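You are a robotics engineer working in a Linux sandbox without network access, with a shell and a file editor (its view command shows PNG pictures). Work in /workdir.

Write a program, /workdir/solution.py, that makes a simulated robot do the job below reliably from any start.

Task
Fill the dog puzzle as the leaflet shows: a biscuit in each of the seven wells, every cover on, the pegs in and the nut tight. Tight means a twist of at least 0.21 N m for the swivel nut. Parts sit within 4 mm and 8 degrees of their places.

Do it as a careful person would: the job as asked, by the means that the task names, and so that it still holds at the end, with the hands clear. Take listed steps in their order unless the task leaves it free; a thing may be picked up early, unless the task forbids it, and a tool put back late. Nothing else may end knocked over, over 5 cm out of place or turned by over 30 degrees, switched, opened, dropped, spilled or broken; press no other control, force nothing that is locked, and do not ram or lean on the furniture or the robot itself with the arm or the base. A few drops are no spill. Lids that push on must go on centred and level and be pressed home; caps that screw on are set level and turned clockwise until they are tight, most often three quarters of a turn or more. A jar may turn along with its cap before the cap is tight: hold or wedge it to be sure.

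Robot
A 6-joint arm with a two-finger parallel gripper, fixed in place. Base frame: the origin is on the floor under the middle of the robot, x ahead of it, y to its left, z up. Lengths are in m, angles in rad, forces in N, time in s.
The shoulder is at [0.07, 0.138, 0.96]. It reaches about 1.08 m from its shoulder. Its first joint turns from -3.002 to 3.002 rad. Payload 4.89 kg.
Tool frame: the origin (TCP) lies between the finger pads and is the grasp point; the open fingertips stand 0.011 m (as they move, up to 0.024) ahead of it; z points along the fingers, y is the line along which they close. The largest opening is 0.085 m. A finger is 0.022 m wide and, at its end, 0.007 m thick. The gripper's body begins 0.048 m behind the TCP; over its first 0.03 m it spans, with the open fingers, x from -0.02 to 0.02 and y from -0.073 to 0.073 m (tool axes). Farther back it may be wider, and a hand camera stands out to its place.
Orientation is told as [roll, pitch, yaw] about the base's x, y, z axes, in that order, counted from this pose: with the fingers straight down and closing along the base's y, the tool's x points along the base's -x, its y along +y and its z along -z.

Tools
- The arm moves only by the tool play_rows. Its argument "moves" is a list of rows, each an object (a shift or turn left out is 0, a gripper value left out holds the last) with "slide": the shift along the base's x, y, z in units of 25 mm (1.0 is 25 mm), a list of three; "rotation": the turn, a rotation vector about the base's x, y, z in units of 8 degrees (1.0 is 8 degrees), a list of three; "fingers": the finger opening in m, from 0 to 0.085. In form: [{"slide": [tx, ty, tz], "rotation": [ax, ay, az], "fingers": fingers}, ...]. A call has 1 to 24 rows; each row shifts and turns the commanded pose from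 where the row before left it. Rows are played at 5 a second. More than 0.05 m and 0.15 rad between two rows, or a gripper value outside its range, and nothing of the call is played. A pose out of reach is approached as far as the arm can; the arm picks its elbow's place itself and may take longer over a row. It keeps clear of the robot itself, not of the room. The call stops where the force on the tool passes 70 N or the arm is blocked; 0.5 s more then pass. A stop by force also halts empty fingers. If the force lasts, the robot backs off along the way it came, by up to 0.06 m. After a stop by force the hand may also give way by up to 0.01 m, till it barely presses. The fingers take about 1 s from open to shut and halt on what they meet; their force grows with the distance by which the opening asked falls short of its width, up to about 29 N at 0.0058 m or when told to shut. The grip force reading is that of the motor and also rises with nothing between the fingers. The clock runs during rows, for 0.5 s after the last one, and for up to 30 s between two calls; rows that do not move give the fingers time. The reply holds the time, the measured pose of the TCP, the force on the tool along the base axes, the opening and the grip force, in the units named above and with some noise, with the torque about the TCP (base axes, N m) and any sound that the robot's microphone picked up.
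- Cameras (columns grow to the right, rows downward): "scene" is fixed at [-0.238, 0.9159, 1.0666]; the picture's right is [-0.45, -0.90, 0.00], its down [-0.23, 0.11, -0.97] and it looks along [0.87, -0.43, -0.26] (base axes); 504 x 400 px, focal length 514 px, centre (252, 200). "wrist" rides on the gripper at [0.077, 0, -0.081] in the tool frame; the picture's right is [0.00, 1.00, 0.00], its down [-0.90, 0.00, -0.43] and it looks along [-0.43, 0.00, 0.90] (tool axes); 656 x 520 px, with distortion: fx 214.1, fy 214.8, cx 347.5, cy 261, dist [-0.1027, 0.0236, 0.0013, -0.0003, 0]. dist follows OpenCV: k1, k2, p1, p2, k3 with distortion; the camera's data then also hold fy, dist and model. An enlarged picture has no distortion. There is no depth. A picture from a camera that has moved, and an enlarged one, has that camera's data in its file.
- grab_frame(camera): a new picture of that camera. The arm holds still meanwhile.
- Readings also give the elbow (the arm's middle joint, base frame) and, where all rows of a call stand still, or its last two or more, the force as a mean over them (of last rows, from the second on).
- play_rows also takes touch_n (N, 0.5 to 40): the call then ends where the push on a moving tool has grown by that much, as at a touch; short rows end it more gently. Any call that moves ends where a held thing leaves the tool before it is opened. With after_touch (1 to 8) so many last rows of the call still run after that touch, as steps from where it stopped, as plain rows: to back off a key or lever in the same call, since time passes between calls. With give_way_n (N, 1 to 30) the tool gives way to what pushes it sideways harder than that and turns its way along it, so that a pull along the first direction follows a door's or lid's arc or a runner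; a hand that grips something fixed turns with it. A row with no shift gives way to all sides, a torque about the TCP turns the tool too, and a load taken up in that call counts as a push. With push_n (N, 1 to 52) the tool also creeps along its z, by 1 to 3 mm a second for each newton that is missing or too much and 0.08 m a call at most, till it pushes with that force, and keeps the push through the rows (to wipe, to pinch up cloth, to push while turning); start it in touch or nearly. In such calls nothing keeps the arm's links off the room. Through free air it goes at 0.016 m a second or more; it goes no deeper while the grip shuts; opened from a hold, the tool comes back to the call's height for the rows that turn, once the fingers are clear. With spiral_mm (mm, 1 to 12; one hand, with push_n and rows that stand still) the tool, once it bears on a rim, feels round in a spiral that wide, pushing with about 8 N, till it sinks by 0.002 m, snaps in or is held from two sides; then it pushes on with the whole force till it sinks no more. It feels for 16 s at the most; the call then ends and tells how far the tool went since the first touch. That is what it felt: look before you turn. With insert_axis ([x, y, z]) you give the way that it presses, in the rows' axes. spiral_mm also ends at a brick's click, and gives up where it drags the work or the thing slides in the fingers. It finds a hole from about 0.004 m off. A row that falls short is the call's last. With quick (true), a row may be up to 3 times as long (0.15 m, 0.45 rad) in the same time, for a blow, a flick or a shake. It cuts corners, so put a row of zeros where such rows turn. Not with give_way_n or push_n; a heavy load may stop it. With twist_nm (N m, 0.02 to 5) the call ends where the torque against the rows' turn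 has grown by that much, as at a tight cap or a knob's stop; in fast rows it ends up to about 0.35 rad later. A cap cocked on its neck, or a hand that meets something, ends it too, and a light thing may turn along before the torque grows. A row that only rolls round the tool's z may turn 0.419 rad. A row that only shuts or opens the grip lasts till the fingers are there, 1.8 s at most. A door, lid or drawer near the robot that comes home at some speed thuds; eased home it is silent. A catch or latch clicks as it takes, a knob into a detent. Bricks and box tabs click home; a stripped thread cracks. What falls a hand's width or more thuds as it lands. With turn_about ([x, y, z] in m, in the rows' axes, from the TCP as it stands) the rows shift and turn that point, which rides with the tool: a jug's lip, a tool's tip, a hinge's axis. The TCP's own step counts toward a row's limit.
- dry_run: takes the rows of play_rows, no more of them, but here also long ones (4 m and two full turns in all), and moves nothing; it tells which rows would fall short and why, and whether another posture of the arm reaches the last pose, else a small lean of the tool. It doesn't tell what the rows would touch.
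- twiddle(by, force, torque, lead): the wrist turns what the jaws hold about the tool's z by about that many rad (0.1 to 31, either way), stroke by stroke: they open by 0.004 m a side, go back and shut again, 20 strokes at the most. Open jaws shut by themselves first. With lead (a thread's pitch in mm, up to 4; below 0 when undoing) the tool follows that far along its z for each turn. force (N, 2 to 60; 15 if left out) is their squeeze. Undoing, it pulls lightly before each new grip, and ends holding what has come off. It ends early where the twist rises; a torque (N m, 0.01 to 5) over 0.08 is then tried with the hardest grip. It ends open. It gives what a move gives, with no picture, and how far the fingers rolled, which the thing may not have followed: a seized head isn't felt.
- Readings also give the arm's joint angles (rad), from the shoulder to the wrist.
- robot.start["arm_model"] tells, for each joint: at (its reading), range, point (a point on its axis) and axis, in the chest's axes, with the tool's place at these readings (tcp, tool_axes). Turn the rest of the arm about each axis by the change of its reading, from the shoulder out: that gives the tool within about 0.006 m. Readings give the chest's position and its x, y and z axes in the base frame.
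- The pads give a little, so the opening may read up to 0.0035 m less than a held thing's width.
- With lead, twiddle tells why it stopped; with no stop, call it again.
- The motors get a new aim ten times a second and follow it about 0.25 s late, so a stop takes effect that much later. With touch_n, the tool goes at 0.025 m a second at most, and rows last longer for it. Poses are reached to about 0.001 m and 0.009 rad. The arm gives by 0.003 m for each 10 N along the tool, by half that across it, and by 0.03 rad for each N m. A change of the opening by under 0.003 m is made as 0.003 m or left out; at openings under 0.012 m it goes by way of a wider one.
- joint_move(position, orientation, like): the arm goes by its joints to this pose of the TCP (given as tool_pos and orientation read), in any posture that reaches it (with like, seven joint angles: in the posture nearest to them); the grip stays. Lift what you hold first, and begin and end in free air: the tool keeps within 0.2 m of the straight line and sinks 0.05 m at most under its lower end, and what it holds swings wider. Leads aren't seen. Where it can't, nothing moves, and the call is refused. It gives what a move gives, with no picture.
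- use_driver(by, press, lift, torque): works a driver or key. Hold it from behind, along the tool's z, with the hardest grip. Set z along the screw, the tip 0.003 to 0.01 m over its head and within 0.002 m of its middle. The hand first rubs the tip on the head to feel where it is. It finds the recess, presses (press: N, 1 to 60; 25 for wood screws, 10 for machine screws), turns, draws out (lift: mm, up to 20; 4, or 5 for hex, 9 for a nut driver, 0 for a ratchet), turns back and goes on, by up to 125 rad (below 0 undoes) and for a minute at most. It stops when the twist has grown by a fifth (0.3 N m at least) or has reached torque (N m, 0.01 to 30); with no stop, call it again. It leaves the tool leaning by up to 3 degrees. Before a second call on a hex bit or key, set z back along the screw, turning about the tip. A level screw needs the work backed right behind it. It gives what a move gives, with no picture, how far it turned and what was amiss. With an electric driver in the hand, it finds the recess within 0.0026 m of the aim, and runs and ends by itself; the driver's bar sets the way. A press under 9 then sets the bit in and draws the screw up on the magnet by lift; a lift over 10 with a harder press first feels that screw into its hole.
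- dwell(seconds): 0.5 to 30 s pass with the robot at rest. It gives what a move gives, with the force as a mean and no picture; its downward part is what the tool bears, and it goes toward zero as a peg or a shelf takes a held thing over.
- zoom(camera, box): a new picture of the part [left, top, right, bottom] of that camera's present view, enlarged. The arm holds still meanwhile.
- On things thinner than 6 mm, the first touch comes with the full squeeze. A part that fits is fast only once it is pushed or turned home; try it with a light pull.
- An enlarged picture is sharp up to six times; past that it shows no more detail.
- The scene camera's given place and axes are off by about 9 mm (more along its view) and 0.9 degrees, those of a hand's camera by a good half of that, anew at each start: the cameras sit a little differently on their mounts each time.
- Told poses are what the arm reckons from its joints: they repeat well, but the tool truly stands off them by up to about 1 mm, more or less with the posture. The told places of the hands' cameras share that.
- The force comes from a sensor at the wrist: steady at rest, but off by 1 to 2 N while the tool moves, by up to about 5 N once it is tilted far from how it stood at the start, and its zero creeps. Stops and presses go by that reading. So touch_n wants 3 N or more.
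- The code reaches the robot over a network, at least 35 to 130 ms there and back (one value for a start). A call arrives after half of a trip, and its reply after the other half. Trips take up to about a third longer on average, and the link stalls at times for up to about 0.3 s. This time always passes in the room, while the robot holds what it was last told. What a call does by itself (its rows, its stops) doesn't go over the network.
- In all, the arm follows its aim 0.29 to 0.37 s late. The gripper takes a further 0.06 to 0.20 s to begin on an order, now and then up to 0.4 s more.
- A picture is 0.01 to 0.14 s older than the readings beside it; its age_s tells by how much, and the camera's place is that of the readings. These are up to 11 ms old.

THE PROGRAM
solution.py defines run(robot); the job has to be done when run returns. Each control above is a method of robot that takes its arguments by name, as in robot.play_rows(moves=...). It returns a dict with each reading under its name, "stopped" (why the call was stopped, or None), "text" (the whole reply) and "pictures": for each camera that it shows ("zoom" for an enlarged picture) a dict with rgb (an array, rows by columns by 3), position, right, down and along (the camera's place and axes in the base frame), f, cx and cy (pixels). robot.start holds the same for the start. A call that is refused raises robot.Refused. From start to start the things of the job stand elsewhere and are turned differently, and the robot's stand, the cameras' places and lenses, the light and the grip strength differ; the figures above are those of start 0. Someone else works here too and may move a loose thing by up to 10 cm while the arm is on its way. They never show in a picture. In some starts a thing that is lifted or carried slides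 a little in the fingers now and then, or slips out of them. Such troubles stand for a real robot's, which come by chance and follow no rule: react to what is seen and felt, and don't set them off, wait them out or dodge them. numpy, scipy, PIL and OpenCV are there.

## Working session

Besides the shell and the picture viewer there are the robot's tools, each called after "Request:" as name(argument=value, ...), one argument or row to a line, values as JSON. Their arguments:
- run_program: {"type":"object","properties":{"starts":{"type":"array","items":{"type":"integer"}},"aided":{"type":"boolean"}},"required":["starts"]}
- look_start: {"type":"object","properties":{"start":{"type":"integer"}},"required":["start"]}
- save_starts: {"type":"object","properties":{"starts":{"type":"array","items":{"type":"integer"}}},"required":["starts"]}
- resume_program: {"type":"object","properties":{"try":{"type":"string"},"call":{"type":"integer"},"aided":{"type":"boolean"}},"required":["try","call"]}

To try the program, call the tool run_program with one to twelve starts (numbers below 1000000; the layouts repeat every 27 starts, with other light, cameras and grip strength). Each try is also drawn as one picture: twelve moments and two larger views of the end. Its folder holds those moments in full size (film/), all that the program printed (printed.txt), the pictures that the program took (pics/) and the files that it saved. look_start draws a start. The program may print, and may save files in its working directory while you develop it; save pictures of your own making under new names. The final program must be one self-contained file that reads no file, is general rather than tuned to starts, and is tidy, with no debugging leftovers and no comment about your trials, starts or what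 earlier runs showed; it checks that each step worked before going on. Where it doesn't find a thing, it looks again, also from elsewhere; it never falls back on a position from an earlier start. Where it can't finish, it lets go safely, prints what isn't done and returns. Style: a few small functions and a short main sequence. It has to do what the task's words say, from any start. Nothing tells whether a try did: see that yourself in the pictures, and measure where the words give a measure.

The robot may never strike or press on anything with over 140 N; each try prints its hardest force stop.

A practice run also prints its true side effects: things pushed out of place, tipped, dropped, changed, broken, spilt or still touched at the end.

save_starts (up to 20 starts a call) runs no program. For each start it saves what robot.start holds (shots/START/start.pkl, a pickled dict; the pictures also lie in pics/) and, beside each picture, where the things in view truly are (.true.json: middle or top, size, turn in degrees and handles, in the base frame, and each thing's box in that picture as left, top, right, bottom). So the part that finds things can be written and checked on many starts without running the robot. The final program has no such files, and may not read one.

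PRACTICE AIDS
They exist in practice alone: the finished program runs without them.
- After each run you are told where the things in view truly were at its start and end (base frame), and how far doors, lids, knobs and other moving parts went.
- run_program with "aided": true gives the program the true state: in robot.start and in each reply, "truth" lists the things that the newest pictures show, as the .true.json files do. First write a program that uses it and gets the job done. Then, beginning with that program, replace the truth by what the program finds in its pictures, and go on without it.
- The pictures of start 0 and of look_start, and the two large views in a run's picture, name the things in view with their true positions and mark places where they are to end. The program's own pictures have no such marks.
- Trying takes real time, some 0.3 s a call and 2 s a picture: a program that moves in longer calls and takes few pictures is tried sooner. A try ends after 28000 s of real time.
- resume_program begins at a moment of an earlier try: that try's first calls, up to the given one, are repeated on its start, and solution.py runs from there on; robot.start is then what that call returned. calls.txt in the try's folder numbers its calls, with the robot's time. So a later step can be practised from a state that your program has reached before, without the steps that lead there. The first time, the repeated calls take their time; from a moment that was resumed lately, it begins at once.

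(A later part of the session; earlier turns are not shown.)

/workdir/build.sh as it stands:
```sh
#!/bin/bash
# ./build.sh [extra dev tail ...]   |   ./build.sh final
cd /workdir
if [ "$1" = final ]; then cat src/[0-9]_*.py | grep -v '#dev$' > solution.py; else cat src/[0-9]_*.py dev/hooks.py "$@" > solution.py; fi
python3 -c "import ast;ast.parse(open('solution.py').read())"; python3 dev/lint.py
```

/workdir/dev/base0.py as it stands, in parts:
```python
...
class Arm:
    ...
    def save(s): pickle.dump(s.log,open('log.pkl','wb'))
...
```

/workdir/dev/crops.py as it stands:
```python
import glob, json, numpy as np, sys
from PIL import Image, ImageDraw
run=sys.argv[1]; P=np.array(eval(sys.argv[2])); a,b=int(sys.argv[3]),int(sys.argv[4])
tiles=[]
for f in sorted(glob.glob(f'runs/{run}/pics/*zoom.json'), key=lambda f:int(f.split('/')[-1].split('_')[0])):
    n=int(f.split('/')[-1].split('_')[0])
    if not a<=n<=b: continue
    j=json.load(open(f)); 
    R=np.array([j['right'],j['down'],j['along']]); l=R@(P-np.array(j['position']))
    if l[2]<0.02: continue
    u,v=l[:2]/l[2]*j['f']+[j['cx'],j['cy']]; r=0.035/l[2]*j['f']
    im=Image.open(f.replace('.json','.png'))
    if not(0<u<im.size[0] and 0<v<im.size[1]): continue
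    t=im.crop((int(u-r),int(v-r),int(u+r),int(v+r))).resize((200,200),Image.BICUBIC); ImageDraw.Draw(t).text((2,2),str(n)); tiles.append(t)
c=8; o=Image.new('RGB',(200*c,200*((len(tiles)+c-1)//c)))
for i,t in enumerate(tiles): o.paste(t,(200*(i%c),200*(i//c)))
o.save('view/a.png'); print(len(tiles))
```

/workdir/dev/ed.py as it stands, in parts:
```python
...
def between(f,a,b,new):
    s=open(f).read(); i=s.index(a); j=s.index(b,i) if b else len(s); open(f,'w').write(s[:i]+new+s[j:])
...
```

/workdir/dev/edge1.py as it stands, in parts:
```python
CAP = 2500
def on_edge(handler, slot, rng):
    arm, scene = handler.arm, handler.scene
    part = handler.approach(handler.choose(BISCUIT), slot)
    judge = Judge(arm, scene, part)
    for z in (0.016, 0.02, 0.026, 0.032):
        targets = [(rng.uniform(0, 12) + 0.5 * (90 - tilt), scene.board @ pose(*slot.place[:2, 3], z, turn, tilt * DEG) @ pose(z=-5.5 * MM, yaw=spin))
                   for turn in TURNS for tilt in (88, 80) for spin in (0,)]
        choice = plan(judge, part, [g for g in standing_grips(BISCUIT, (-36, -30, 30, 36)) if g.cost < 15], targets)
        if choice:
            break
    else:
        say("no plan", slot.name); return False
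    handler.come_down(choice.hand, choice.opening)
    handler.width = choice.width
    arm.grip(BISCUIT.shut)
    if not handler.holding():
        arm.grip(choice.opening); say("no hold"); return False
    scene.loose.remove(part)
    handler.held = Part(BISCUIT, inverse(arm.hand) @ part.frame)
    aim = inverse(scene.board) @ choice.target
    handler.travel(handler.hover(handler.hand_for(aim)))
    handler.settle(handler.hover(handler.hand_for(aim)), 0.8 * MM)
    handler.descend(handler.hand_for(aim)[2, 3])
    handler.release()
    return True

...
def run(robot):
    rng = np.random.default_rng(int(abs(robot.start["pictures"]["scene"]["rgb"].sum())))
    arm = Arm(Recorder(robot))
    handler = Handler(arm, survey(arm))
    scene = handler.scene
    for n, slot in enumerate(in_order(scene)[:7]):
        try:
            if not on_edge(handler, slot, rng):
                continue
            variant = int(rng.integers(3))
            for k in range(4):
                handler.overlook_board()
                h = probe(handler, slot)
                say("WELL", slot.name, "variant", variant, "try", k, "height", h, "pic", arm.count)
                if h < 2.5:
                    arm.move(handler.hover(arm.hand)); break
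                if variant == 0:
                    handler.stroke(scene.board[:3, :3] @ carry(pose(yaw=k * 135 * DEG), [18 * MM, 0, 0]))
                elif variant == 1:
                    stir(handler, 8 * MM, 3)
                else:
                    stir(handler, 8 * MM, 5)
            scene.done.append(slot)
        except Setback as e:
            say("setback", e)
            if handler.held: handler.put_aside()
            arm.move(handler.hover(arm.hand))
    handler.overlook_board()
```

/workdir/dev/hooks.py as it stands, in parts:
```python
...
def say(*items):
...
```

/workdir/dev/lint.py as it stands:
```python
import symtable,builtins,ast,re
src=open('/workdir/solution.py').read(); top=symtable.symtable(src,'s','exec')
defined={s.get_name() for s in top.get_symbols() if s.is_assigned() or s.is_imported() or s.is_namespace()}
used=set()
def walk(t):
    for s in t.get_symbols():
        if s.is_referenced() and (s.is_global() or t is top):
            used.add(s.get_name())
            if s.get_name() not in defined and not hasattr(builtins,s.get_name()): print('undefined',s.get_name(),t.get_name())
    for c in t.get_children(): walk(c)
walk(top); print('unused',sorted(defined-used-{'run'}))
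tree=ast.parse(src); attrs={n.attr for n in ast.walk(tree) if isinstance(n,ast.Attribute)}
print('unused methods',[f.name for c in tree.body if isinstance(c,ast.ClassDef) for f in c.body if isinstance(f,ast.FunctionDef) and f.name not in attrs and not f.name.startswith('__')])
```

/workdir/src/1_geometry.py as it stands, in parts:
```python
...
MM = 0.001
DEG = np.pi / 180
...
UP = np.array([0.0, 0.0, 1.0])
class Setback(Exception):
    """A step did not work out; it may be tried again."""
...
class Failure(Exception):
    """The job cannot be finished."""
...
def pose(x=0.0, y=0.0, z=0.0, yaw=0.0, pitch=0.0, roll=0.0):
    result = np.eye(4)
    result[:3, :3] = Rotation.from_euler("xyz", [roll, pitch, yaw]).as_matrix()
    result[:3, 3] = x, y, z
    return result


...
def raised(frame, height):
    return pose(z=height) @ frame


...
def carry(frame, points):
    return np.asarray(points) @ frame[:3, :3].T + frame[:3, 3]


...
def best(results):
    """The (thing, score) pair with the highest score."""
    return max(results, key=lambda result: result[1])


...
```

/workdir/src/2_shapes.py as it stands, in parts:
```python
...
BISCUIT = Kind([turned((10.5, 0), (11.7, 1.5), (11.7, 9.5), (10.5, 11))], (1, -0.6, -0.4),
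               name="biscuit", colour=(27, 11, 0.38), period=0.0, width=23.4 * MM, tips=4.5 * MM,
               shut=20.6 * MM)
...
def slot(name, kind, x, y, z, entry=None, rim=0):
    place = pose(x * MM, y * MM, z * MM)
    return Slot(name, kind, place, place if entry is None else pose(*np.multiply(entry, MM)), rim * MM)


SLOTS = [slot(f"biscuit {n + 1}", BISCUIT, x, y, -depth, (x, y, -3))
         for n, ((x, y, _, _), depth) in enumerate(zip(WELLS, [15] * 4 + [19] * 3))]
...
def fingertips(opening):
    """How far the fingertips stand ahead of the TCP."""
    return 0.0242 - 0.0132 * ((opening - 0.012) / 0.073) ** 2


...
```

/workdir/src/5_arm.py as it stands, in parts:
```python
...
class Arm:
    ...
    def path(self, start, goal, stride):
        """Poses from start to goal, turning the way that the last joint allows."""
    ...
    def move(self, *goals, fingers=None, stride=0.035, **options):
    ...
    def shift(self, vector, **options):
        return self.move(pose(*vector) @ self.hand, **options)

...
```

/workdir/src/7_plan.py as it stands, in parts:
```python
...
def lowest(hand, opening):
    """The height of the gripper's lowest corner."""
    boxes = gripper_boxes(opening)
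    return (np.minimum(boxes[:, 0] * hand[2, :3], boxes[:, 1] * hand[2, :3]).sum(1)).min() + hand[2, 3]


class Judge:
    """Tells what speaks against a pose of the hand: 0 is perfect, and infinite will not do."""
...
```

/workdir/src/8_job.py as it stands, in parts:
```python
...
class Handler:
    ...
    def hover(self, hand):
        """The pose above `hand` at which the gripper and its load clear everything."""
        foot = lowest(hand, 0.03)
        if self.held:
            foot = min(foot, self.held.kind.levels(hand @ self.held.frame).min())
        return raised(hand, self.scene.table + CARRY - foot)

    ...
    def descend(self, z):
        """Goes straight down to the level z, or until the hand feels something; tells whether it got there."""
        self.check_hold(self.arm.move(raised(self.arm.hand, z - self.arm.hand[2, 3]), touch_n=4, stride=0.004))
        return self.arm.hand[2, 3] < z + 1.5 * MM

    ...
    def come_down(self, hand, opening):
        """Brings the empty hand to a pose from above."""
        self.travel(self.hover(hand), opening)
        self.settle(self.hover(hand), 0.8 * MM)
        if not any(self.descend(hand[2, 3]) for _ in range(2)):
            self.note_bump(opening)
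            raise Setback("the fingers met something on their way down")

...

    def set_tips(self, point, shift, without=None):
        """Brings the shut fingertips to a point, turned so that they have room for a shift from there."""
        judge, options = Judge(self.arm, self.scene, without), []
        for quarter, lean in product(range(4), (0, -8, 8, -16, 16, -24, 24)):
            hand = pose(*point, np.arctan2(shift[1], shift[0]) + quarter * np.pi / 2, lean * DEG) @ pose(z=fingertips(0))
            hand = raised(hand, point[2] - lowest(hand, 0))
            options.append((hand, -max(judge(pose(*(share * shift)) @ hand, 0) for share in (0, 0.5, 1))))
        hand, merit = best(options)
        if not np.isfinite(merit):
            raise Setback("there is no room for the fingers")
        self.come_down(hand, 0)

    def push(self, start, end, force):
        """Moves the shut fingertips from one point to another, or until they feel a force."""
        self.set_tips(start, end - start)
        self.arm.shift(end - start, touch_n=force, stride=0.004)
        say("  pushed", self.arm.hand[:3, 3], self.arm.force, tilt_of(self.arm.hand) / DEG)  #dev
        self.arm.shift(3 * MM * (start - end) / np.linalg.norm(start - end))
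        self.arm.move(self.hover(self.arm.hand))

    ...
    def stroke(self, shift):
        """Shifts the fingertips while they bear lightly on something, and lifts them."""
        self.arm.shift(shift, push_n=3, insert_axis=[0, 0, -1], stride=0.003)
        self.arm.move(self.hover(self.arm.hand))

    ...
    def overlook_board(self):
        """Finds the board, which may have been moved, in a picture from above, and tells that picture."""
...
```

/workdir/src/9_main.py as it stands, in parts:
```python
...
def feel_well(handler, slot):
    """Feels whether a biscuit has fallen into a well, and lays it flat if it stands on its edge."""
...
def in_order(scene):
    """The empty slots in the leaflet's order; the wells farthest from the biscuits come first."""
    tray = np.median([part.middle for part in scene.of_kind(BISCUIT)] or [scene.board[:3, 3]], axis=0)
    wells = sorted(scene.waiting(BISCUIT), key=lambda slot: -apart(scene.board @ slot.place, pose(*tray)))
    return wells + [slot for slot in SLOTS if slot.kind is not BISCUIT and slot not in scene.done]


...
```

View /workdir/view/a.png

```bash
cd /workdir && ls runs/024_start11/pics | grep png | tr '\n' ' '; python3 - <<'E'
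import subprocess, glob
from PIL import Image
n=sorted(int(f.split('/')[-1].split('_')[0]) for f in glob.glob('runs/024_start11/pics/*zoom.png'))[1:]
ims=[]
for p,a,b in (("[0.555,0.006,0.765]",12,16),("[0.555,0.089,0.765]",19,23),("[0.624,-0.043,0.765]",23,30)):
    subprocess.run(['python3','dev/crops.py','024_start11',p,str(n[a]),str(n[b])]); ims.append(Image.open('view/a.png').copy())
o=Image.new('RGB',(1600,sum(i.size[1] for i in ims)));y=0
for i in ims: o.paste(i,(0,y)); y+=i.size[1]
o.save('view/a.png')
E
```

```text
331_zoom.png 333_wrist.png 334_scene.png 336_zoom.png 337_zoom.png 339_zoom.png 341_zoom.png 343_zoom.png 345_zoom.png 347_zoom.png 349_zoom.png 350_zoom.png 352_zoom.png 353_zoom.png 355_zoom.png 356_zoom.png 359_zoom.png 372_zoom.png 386_zoom.png 400_zoom.png 407_zoom.png 414_zoom.png 422_zoom.png 429_zoom.png 443_zoom.png 456_zoom.png 470_zoom.png 478_zoom.png 492_zoom.png 505_zoom.png 519_zoom.png 532_zoom.png 546_zoom.png 556_zoom.png 564_zoom.png 575_zoom.png 583_zoom.png 4
5
8
```

View /workdir/view/a.png

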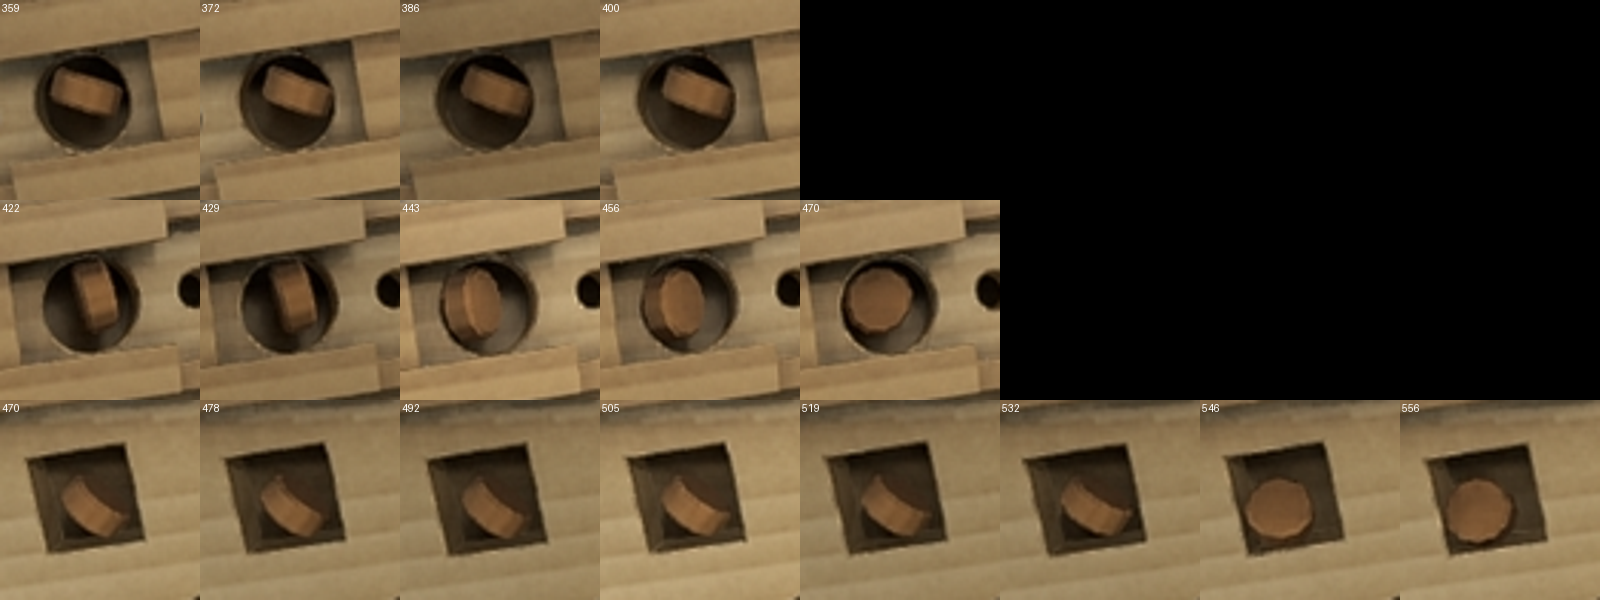

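```bash
cd /workdir && cat dev/ed.py; grep -A6 "^slider 1" runs/021_start11/log.txt | cut -c1-150 | head -8;  grep -B4 -A1 "LOST" runs/018_start11/log.txt | grep -A5 "^slider" | cut -c1-150; ls runs/021_start11/film
```

```text
def sub(f,a,b,n=1):
    s=open(f).read(); assert s.count(a)>=1,(f,a); open(f,'w').write(s.replace(a,b,n) if n else s.replace(a,b))
def between(f,a,b,new):
    s=open(f).read(); i=s.index(a); j=s.index(b,i) if b else len(s); open(f,'w').write(s[:i]+new+s[j:])
G,SH,V,SP,A,SC,P,J,M=['/workdir/src/'+n+'.py' for n in '1_geometry 2_shapes 3_vision 4_spot 5_arm 6_scene 7_plan 8_job 9_main'.split()]
slider 1 336
  seen [0.4354 0.1166 0.7393] 29.8 0.99 1.
  grip 17.5 24.8 [-0.0896  0.0543 -0.3494] roll -72.5 6.92 lean 0. 0. True
  INJECTED 8 12
  STOP injected
  LOST [ 0.5557 -0.0611  0.8546] 0. 19.5
  SETBACK the slider slipped out of the fingers
slider 1 356
00_0s.png
01_56s.png
02_105s.png
03_177s.png
04_278s.png
05_438s.png
06_606s.png
07_795s.png
08_989s.png
09_1226s.png
10_1521s.png
11_1823s.png
```

View /workdir/runs/021_start11/film.png

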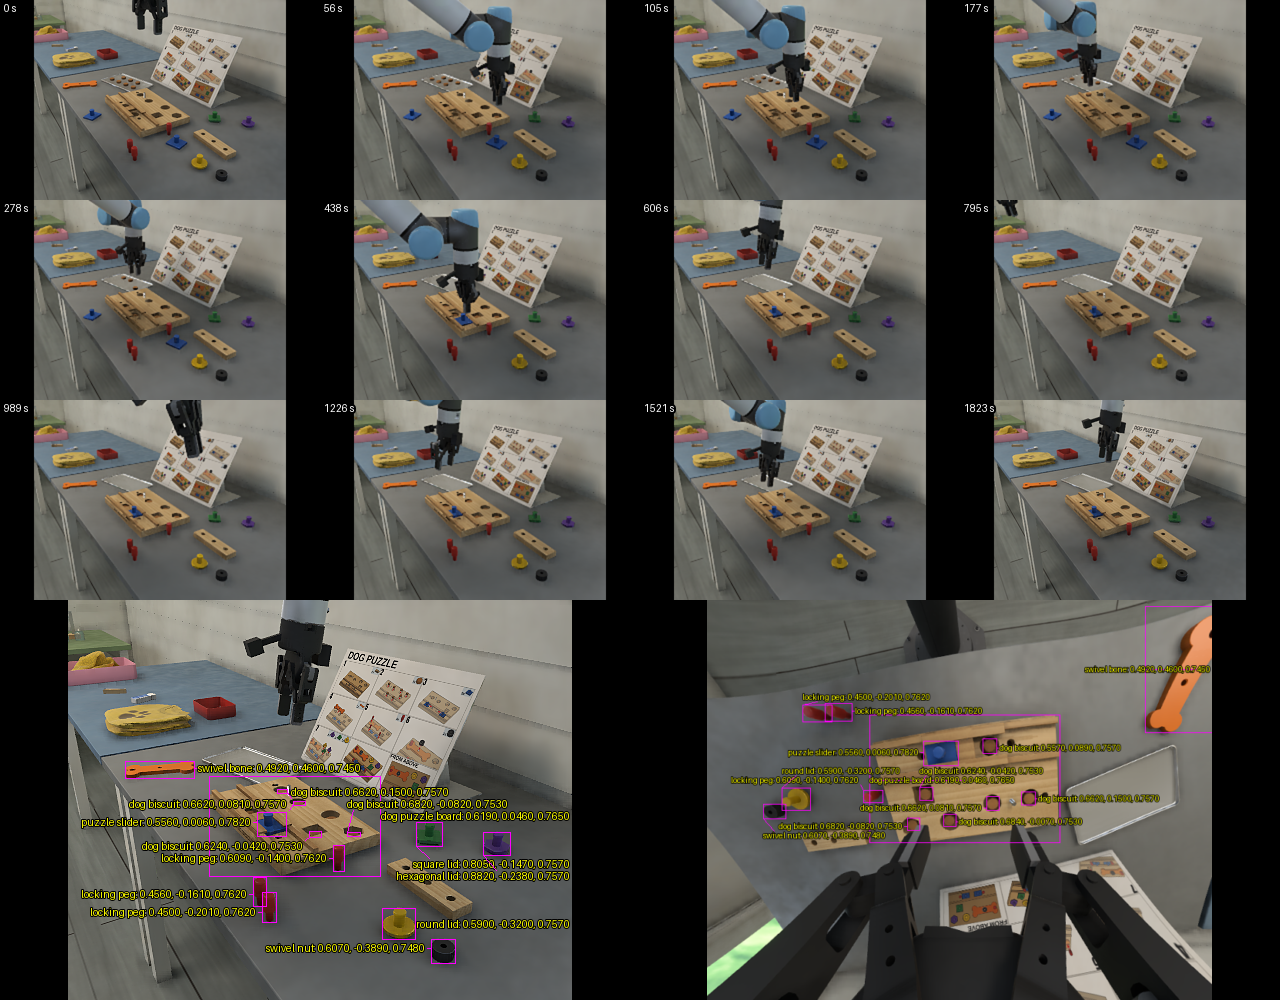

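```bash
cd /workdir && python3 - <<'E'
import sys; sys.path.insert(0,'dev')
from ed import *
between(M,'def feel_well','def close_slider','''def feel_well(handler, slot):
    """Feels whether a biscuit has fallen into a well, and lays it flat if it stands on its edge."""
    arm, scene = handler.arm, handler.scene
    for turn in np.arange(17) * 135 * DEG:
        top = carry(scene.board @ slot.place, BISCUIT.height * UP)
        handler.set_tips(top + 17 * MM * UP, scene.board[:3, 0] * MM)
        flat = arm.hand[2, 3] + top[2] - lowest(arm.hand, 0)
        empty = any(handler.descend(flat - 4 * MM) for _ in range(2))
        height = arm.hand[2, 3] - flat
        say("  felt", slot.name, height / MM, arm.force)  #dev
        if height < 2.5 * MM:
            arm.move(handler.hover(arm.hand))
            return not empty
        mouth = scene.board @ pose(*slot.place[:2, 3], 1.5 * MM, turn)
        handler.stroke(9 * MM * mouth[:3, 0])
        if height > 9 * MM:
            with suppress(Setback):
                handler.push(carry(mouth, [-26 * MM, 0, 0]), carry(mouth, [9 * MM, 0, 0]), 3.5)
            scene.bumps.clear()
        handler.overlook_board()
    raise Failure("a biscuit is stuck on its edge in a well")


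''')
E
python3 - <<'E'
s=open('/workdir/dev/edge1.py').read()
i=s.index('            variant = int'); j=s.index('            scene.done.append')
s=s[:i]+'''            handler.overlook_board()
            try:
                say("WELL", slot.name, feel_well(handler, slot))
            except Failure as e:
                say("WELL", slot.name, e)
'''+s[j:]
s=s.replace("CAP = 2500","CAP = 4000").replace("for tilt in (88, 80)","for tilt in (90,)")
open('/workdir/dev/edge3.py','w').write(s)
E
./build.sh dev/edge3.py
```

```text
unused ['_', '_note', 'probe', 'stir']
unused methods []
```

Request:
run_program(
  starts=[2,9,11,13,7,38],
  aided=true,
)

```text
start 2: the program ran to its end; ended at 933 s after 487 calls; force stops 0; side effects: none; picture: runs/025_start2/film.png
truly, at the start (base frame, m): dog puzzle board middle [0.564, 0.449, 0.765], turned -131.0 degrees; dog biscuit middle [0.322, 0.726, 0.749], turned -15.0 degrees; dog biscuit middle [0.365, 0.694, 0.749], turned 5.0 degrees; dog biscuit middle [0.409, 0.663, 0.749], turned 25.0 degrees; dog biscuit middle [0.453, 0.632, 0.749], turned 45.0 degrees; dog biscuit middle [0.374, 0.753, 0.749], turned 65.0 degrees; dog biscuit middle [0.418, 0.722, 0.749], turned 85.0 degrees; dog biscuit middle [0.462, 0.69, 0.749], turned 105.0 degrees; puzzle slider middle [0.896, 0.055, 0.755], turned -86.0 degrees; puzzle slider middle [0.579, 0.213, 0.755], turned 113.0 degrees; swivel bone middle [0.308, 0.52, 0.745], turned 55.0 degrees; locking peg middle [0.622, 0.294, 0.762], turned 61.0 degrees; locking peg middle [0.79, 0.412, 0.762], turned 144.0 degrees; locking peg middle [0.702, 0.214, 0.762], turned 33.0 degrees; round lid middle [0.844, 0.373, 0.757], turned -111.0 degrees;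 square lid middle [0.965, 0.337, 0.757], turned -170.0 degrees
truly, at the end (base frame, m): dog puzzle board middle [0.562, 0.447, 0.765], turned -130.0 degrees; dog biscuit middle [0.488, 0.46, 0.757], turned -139.0 degrees; dog biscuit middle [0.665, 0.498, 0.757], turned 155.0 degrees; dog biscuit middle [0.583, 0.365, 0.753], turned 166.0 degrees; dog biscuit middle [0.517, 0.377, 0.753], turned 153.0 degrees; dog biscuit middle [0.374, 0.753, 0.749], turned 65.0 degrees; dog biscuit middle [0.542, 0.512, 0.763], turned 6.0 degrees; dog biscuit middle [0.612, 0.45, 0.757], turned 64.0 degrees; puzzle slider middle [0.896, 0.055, 0.755], turned -86.0 degrees; puzzle slider middle [0.579, 0.213, 0.755], turned 113.0 degrees; swivel bone middle [0.308, 0.52, 0.745], turned 55.0 degrees; locking peg middle [0.622, 0.294, 0.762], turned 61.0 degrees; locking peg middle [0.79, 0.412, 0.762], turned 144.0 degrees; locking peg middle [0.702, 0.214, 0.762], turned 33.0 degrees; round lid middle [0.844, 0.373, 0.757], turned -111.0 degrees; square lid middle [0.965, 0.337, 0.757], turned -170.0 degrees

start 9: the program ran to its end; ended at 753 s after 396 calls; force stops 0; side effects: none; picture: runs/025_start9/film.png
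truly, at the start (base frame, m): dog puzzle board middle [0.392, 0.52, 0.765], turned 48.0 degrees; dog biscuit middle [0.151, 0.765, 0.749], turned -19.0 degrees; dog biscuit middle [0.193, 0.731, 0.749], turned 1.0 degrees; dog biscuit middle [0.235, 0.697, 0.749], turned 21.0 degrees; dog biscuit middle [0.277, 0.663, 0.749], turned 41.0 degrees; dog biscuit middle [0.206, 0.79, 0.749], turned 61.0 degrees; dog biscuit middle [0.247, 0.756, 0.749], turned 81.0 degrees; dog biscuit middle [0.289, 0.722, 0.749], turned 101.0 degrees; puzzle slider middle [0.813, 0.263, 0.755], turned 61.0 degrees; puzzle slider middle [0.493, 0.333, 0.755], turned -131.0 degrees; swivel bone middle [0.074, 0.589, 0.745], turned -82.0 degrees; locking peg middle [0.559, 0.395, 0.762], turned 82.0 degrees; locking peg middle [0.584, 0.483, 0.762], turned -92.0 degrees; locking peg middle [0.562, 0.094, 0.762], turned 143.0 degrees; round lid middle [0.707, 0.135, 0.757], turned -121.0 degrees; square lid middle [0.684, 0.429, 0.757], turned 162.0 degrees
truly, at the end (base frame, m): dog puzzle board middle [0.393, 0.519, 0.765], turned 48.0 degrees; dog biscuit middle [0.151, 0.765, 0.749], turned -19.0 degrees; dog biscuit middle [0.432, 0.662, 0.753], turned -154.0 degrees; dog biscuit middle [0.342, 0.523, 0.757], turned 136.0 degrees; dog biscuit middle [0.414, 0.45, 0.763], turned 4.0 degrees; dog biscuit middle [0.206, 0.79, 0.749], turned 61.0 degrees; dog biscuit middle [0.262, 0.659, 0.749], turned -113.0 degrees; dog biscuit middle [0.297, 0.467, 0.757], turned -57.0 degrees; puzzle slider middle [0.813, 0.263, 0.755], turned 61.0 degrees; puzzle slider middle [0.493, 0.333, 0.755], turned -131.0 degrees; swivel bone middle [0.074, 0.589, 0.745], turned -82.0 degrees;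 locking peg middle [0.559, 0.395, 0.762], turned 82.0 degrees; locking peg middle [0.584, 0.483, 0.762], turned -92.0 degrees; locking peg middle [0.562, 0.094, 0.762], turned 143.0 degrees; round lid middle [0.707, 0.135, 0.757], turned -121.0 degrees; square lid middle [0.684, 0.429, 0.757], turned 162.0 degrees

start 11: the program ran to its end; ended at 900 s after 449 calls; force stops 0; side effects: none; picture: runs/025_start11/film.png
truly, at the start (base frame, m): dog puzzle board middle [0.619, 0.046, 0.765], turned -91.0 degrees; dog biscuit middle [0.65, 0.439, 0.749], turned -56.0 degrees; dog biscuit middle [0.664, 0.386, 0.749], turned -36.0 degrees; dog biscuit middle [0.677, 0.334, 0.749], turned -16.0 degrees; dog biscuit middle [0.691, 0.282, 0.749], turned 4.0 degrees; dog biscuit middle [0.708, 0.426, 0.749], turned 24.0 degrees; dog biscuit middle [0.722, 0.373, 0.749], turned 44.0 degrees; dog biscuit middle [0.735, 0.321, 0.749], turned 64.0 degrees; puzzle slider middle [0.598, -0.199, 0.755], turned 110.0 degrees; puzzle slider middle [0.435, 0.117, 0.755], turned 30.0 degrees; swivel bone middle [0.492, 0.46, 0.745], turned -19.0 degrees; locking peg middle [0.456, -0.161, 0.762], turned 68.0 degrees; locking peg middle [0.609, -0.14, 0.762], turned -91.0 degrees; locking peg middle [0.45, -0.201, 0.762], turned 167.0 degrees; round lid middle [0.59, -0.32, 0.757], turned 79.0 degrees; square lid middle [0.805, -0.147, 0.757], turned 51.0 degrees
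truly, at the end (base frame, m): dog puzzle board middle [0.619, 0.047, 0.765], turned -91.0 degrees; dog biscuit middle [0.557, 0.086, 0.757], turned -8.0 degrees; dog biscuit middle [0.56, 0.008, 0.763], turned -151.0 degrees; dog biscuit middle [0.629, -0.037, 0.753], turned -112.0 degrees; dog biscuit middle [0.675, -0.081, 0.753], turned 12.0 degrees; dog biscuit middle [0.662, 0.155, 0.757], turned -90.0 degrees; dog biscuit middle [0.659, 0.083, 0.757], turned -4.0 degrees; dog biscuit middle [0.685, 0.001, 0.753], turned -44.0 degrees; puzzle slider middle [0.598, -0.199, 0.755], turned 110.0 degrees; puzzle slider middle [0.435, 0.117, 0.755], turned 30.0 degrees; swivel bone middle [0.492, 0.46, 0.745], turned -19.0 degrees; locking peg middle [0.456, -0.161, 0.762], turned 68.0 degrees; locking peg middle [0.609, -0.14, 0.762], turned -91.0 degrees; locking peg middle [0.45, -0.201, 0.762], turned 167.0 degrees; round lid middle [0.59, -0.32, 0.757], turned 79.0 degrees; square lid middle [0.805, -0.147, 0.757], turned 51.0 degrees

start 13: the program ran to its end; ended at 883 s after 474 calls; force stops 0; side effects: none; picture: runs/025_start13/film.png
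truly, at the start (base frame, m): dog puzzle board middle [0.506, 0.513, 0.765], turned 53.0 degrees; dog biscuit middle [0.264, 0.83, 0.749], turned -36.0 degrees; dog biscuit middle [0.294, 0.786, 0.749], turned -16.0 degrees; dog biscuit middle [0.324, 0.741, 0.749], turned 4.0 degrees; dog biscuit middle [0.354, 0.696, 0.749], turned 24.0 degrees; dog biscuit middle [0.323, 0.837, 0.749], turned 44.0 degrees; dog biscuit middle [0.353, 0.793, 0.749], turned 64.0 degrees; dog biscuit middle [0.383, 0.748, 0.749], turned 84.0 degrees; puzzle slider middle [0.566, 0.306, 0.755], turned 87.0 degrees; puzzle slider middle [0.647, 0.361, 0.755], turned -78.0 degrees; swivel bone middle [0.151, 0.662, 0.745], turned 86.0 degrees; locking peg middle [0.585, 0.212, 0.762], turned -165.0 degrees; locking peg middle [0.736, 0.123, 0.762], turned 3.0 degrees; locking peg middle [0.82, 0.403, 0.762], turned 47.0 degrees; round lid middle [0.735, 0.466, 0.757], turned 32.0 degrees; square lid middle [0.878, 0.381, 0.757], turned -78.0 degrees
truly, at the end (base frame, m): dog puzzle board middle [0.508, 0.512, 0.765], turned 52.0 degrees; dog biscuit middle [0.532, 0.651, 0.753], turned -1.0 degrees; dog biscuit middle [0.481, 0.587, 0.753], turned -112.0 degrees; dog biscuit middle [0.585, 0.508, 0.763], turned -130.0 degrees; dog biscuit middle [0.532, 0.445, 0.757], turned -82.0 degrees; dog biscuit middle [0.323, 0.837, 0.749], turned 44.0 degrees; dog biscuit middle [0.565, 0.587, 0.753], turned 127.0 degrees; dog biscuit middle [0.413, 0.456, 0.757], turned -84.0 degrees; puzzle slider middle [0.566, 0.306, 0.755], turned 87.0 degrees; puzzle slider middle [0.647, 0.361, 0.755], turned -78.0 degrees; swivel bone middle [0.151, 0.662, 0.745], turned 86.0 degrees; locking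 peg middle [0.585, 0.212, 0.762], turned -165.0 degrees; locking peg middle [0.736, 0.123, 0.762], turned 3.0 degrees; locking peg middle [0.82, 0.403, 0.762], turned 47.0 degrees; round lid middle [0.735, 0.466, 0.757], turned 32.0 degrees; square lid middle [0.878, 0.381, 0.757], turned -78.0 degrees

start 7: the program ran to its end; ended at 741 s after 367 calls; force stops 0; side effects: none; picture: runs/025_start7/film.png
truly, at the start (base frame, m): dog puzzle board middle [0.472, 0.532, 0.765], turned -45.0 degrees; dog biscuit middle [0.133, 0.802, 0.749], turned -16.0 degrees; dog biscuit middle [0.177, 0.77, 0.749], turned 4.0 degrees; dog biscuit middle [0.22, 0.738, 0.749], turned 24.0 degrees; dog biscuit middle [0.264, 0.706, 0.749], turned 44.0 degrees; dog biscuit middle [0.186, 0.829, 0.749], turned 64.0 degrees; dog biscuit middle [0.23, 0.797, 0.749], turned 84.0 degrees; dog biscuit middle [0.273, 0.765, 0.749], turned 104.0 degrees; puzzle slider middle [0.387, 0.393, 0.755], turned -14.0 degrees; puzzle slider middle [0.681, 0.277, 0.755], turned -42.0 degrees; swivel bone middle [0.066, 0.698, 0.745], turned 139.0 degrees; locking peg middle [0.612, 0.602, 0.762], turned 91.0 degrees; locking peg middle [0.528, 0.247, 0.762], turned -82.0 degrees; locking peg middle [0.916, 0.36, 0.762], turned 33.0 degrees; round lid middle [0.633, 0.185, 0.757], turned -156.0 degrees; square lid middle [0.608, 0.33, 0.757], turned -140.0 degrees
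truly, at the end (base frame, m): dog puzzle board middle [0.473, 0.532, 0.765], turned -45.0 degrees; dog biscuit middle [0.143, 0.846, 0.749], turned -47.0 degrees; dog biscuit middle [0.558, 0.537, 0.753], turned 150.0 degrees; dog biscuit middle [0.534, 0.474, 0.753], turned 0.0 degrees; dog biscuit middle [0.61, 0.485, 0.753], turned 178.0 degrees; dog biscuit middle [0.457, 0.457, 0.763], turned 89.0 degrees; dog biscuit middle [0.426, 0.64, 0.757], turned 171.0 degrees; dog biscuit middle [0.476, 0.588, 0.757], turned 82.0 degrees; puzzle slider middle [0.387, 0.393, 0.755], turned -14.0 degrees; puzzle slider middle [0.681, 0.277, 0.755], turned -42.0 degrees; swivel bone middle [0.066, 0.698, 0.745], turned 139.0 degrees; locking peg middle [0.612, 0.602, 0.762], turned 91.0 degrees; locking peg middle [0.528, 0.247, 0.762], turned -82.0 degrees; locking peg middle [0.916, 0.36, 0.762], turned 33.0 degrees; round lid middle [0.633, 0.185, 0.757], turned -156.0 degrees; square lid middle [0.608, 0.33, 0.757], turned -140.0 degrees

start 38: the program ran to its end; ended at 854 s after 449 calls; force stops 0; side effects: none; picture: runs/025_start38/film.png
truly, at the start (base frame, m): dog puzzle board middle [0.619, 0.046, 0.765], turned -91.0 degrees; dog biscuit middle [0.65, 0.439, 0.749], turned -56.0 degrees; dog biscuit middle [0.664, 0.387, 0.749], turned -36.0 degrees; dog biscuit middle [0.677, 0.334, 0.749], turned -16.0 degrees; dog biscuit middle [0.691, 0.282, 0.749], turned 4.0 degrees; dog biscuit middle [0.708, 0.426, 0.749], turned 24.0 degrees; dog biscuit middle [0.722, 0.374, 0.749], turned 44.0 degrees; dog biscuit middle [0.735, 0.321, 0.749], turned 64.0 degrees; puzzle slider middle [0.598, -0.199, 0.755], turned 110.0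 degrees; puzzle slider middle [0.435, 0.117, 0.755], turned 30.0 degrees; swivel bone middle [0.492, 0.46, 0.745], turned -19.0 degrees; locking peg middle [0.456, -0.16, 0.762], turned 68.0 degrees; locking peg middle [0.609, -0.14, 0.762], turned -91.0 degrees; locking peg middle [0.45, -0.201, 0.762], turned 167.0 degrees; round lid middle [0.59, -0.32, 0.757], turned 79.0 degrees; square lid middle [0.805, -0.147, 0.757], turned 51.0 degrees
truly, at the end (base frame, m): dog puzzle board middle [0.619, 0.046, 0.765], turned -91.0 degrees; dog biscuit middle [0.654, 0.081, 0.757], turned -45.0 degrees; dog biscuit middle [0.56, 0.008, 0.757], turned -162.0 degrees; dog biscuit middle [0.683, -0.086, 0.753], turned 105.0 degrees; dog biscuit middle [0.618, -0.048, 0.753], turned 74.0 degrees; dog biscuit middle [0.708, 0.426, 0.749], turned 24.0 degrees; dog biscuit middle [0.667, 0.212, 0.751], turned -6.0 degrees; dog biscuit middle [0.558, 0.082, 0.764], turned 178.0 degrees; puzzle slider middle [0.598, -0.199, 0.755], turned 110.0 degrees; puzzle slider middle [0.435, 0.117, 0.755], turned 30.0 degrees; swivel bone middle [0.492, 0.46, 0.745], turned -19.0 degrees; locking peg middle [0.456, -0.16, 0.762], turned 68.0 degrees; locking peg middle [0.609, -0.14, 0.762], turned -91.0 degrees; locking peg middle [0.45, -0.201, 0.762], turned 167.0 degrees; round lid middle [0.59, -0.32, 0.757], turned 79.0 degrees; square lid middle [0.805, -0.147, 0.757], turned 51.0 degrees
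```

```bash
cd /workdir && for s in 2 9 11 13 7 38; do echo "== $s"; grep -E "WELL|felt|no plan|no hold|setback" runs/025_start$s/log.txt | awk '/felt/{printf "%s ", $4; next}{print}' | cut -c1-170; done
```

```text
== 2
no hold
11.06 10.84 11.42 11.35 11.13 8.08 7.01 -1. WELL biscuit 5 True
-1.19 WELL biscuit 6 True
12.39 12.46 11.19 5.84 4.77 4.35 -0.64 WELL biscuit 4 True
6. -0.46 WELL biscuit 3 True
-0.5 WELL biscuit 1 True
11.13 11.22 11.67 11.2 11.29 11.18 11.02 11.19 11.07 11.08 11.26 10.91 11.05 11.22 11.02 11.21 11.04 WELL biscuit 2 a biscuit is stuck on its edge in a well
== 9
12.31 12.27 12.28 12.37 12.27 12.15 12.34 12.32 12.13 12.04 12.29 12.17 12.13 11.98 12.88 12.25 11.99 WELL biscuit 2 a biscuit is stuck on its edge in a well
setback the biscuit slipped out of the fingers
0.53 WELL biscuit 3 True
no hold
12.12 12.14 12.11 11.99 11.92 0.27 WELL biscuit 4 True
11.81 -0.49 WELL biscuit 7 True
setback the biscuit slipped out of the fingers
== 11
11.42 11.6 11.17 -0.49 WELL biscuit 7 True
4.61 4.54 3.95 -0.31 WELL biscuit 6 True
12.91 11.82 11.68 11.8 11.91 11.87 11.76 11.86 11.87 11.65 11.61 11.72 11.85 11.82 11.51 11.83 11.71 WELL biscuit 1 a biscuit is stuck on its edge in a well
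-0.5 WELL biscuit 5 True
-0.04 WELL biscuit 2 True
11.88 11.67 11.71 12.08 -0.03 WELL biscuit 4 True
0.19 WELL biscuit 3 True
== 13
-0.32 WELL biscuit 2 True
setback the biscuit slipped out of the fingers
11.61 11.16 11.5 11.39 11.49 11.47 11.55 11.58 11.27 11.35 -0.42 WELL biscuit 3 True
setback the biscuit slipped out of the fingers
10.79 10.87 10.6 5.68 5.6 5.79 4.25 2.83 4.09 2.79 2.8 -1.02 WELL biscuit 6 True
10.58 10.78 -0.93 WELL biscuit 5 True
11.69 10.82 -1.15 WELL biscuit 7 True
== 7
-1.2 WELL biscuit 7 True
-1.3 WELL biscuit 6 True
3.12 -1.42 WELL biscuit 5 True
11.01 11.14 10.95 11.15 11.01 11. 10.85 11.13 11.11 11.03 10.96 10.97 11.23 11.01 10.98 11.17 11.16 WELL biscuit 1 a biscuit is stuck on its edge in a well
-0.81 WELL biscuit 4 True
setback the biscuit slipped out of the fingers
10.97 10.94 10.95 -0.75 WELL biscuit 3 True
== 38
-1.49 WELL biscuit 7 True
10.01 10.13 10.45 10.32 10.64 10.46 -1.52 WELL biscuit 6 True
-0.93 WELL biscuit 1 True
no hold
10.92 10.87 10.98 10.85 10.91 11.04 10.87 10.95 10.77 11.05 10.86 11.77 10.88 11.09 11.47 10.91 10.99 WELL biscuit 2 a biscuit is stuck on its edge in a well
10.58 11.03 10.92 -0.69 WELL biscuit 4 True
setback the biscuit slipped out of the fingers
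```

```bash
cd /workdir && python3 - <<'E'
import sys; sys.path.insert(0,'dev')
from ed import *
between(J,'    def set_tips','    def push','''    def set_tips(self, point, shift, without=None, slope=0.0):
        """Brings the shut fingertips to a point, turned so that they have room for a shift from there.

        With a slope they point forward along the shift by that much.
        """
        judge, options = Judge(self.arm, self.scene, without), []
        heading = pose(*point, np.arctan2(shift[1], shift[0]), -slope)
        for quarter, lean in product(range(4), [0] if slope else (0, -8, 8, -16, 16, -24, 24)):
            hand = heading @ pose(yaw=quarter * np.pi / 2, pitch=lean * DEG) @ pose(z=fingertips(0))
            hand = raised(hand, point[2] - lowest(hand, 0))
            options.append((hand, -max(judge(pose(*(share * shift)) @ hand, 0) for share in (0, 0.5, 1))))
        hand, merit = best(options)
        if not np.isfinite(merit):
            raise Setback("there is no room for the fingers")
        self.come_down(hand, 0)

''')
between(M,'        mouth = scene.board @ pose(*slot','        handler.overlook_board()\n    raise Failure("a biscuit','''        shift = scene.board[:3, :3] @ carry(pose(yaw=turn), [10 * MM, 0, 0])
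        if height > 9 * MM:
            arm.move(handler.hover(arm.hand))
            with suppress(Setback):
                handler.set_tips(top + 17 * MM * UP, shift, slope=30 * DEG)
                handler.descend(arm.hand[2, 3] - 14 * MM)
                say("  wedge", turn / DEG % 360, (lowest(arm.hand, 0) - scene.board[2, 3]) / MM)  #dev
                handler.stroke(shift)
        else:
            handler.stroke(shift)
''')
s=open('/workdir/dev/edge3.py').read()
s=s.replace("enumerate(in_order(scene)[:7])","enumerate([SLOTS[0], SLOTS[1], SLOTS[rng.integers(2, 4)], SLOTS[rng.integers(4, 7)]])")
s=s.replace("if not on_edge(handler, slot, rng):\n                continue","if not any(attempt(handler, slot, rng) for _ in range(2)):\n                continue")
s+='''
def attempt(handler, slot, rng):
    try:
        return on_edge(handler, slot, rng)
    except Setback:
        handler.arm.move(handler.hover(handler.arm.hand))
        return False
'''
open('/workdir/dev/edge4.py','w').write(s)
E
./build.sh dev/edge4.py
```

```text
unused ['_', '_note', 'probe', 'stir']
unused methods []
```

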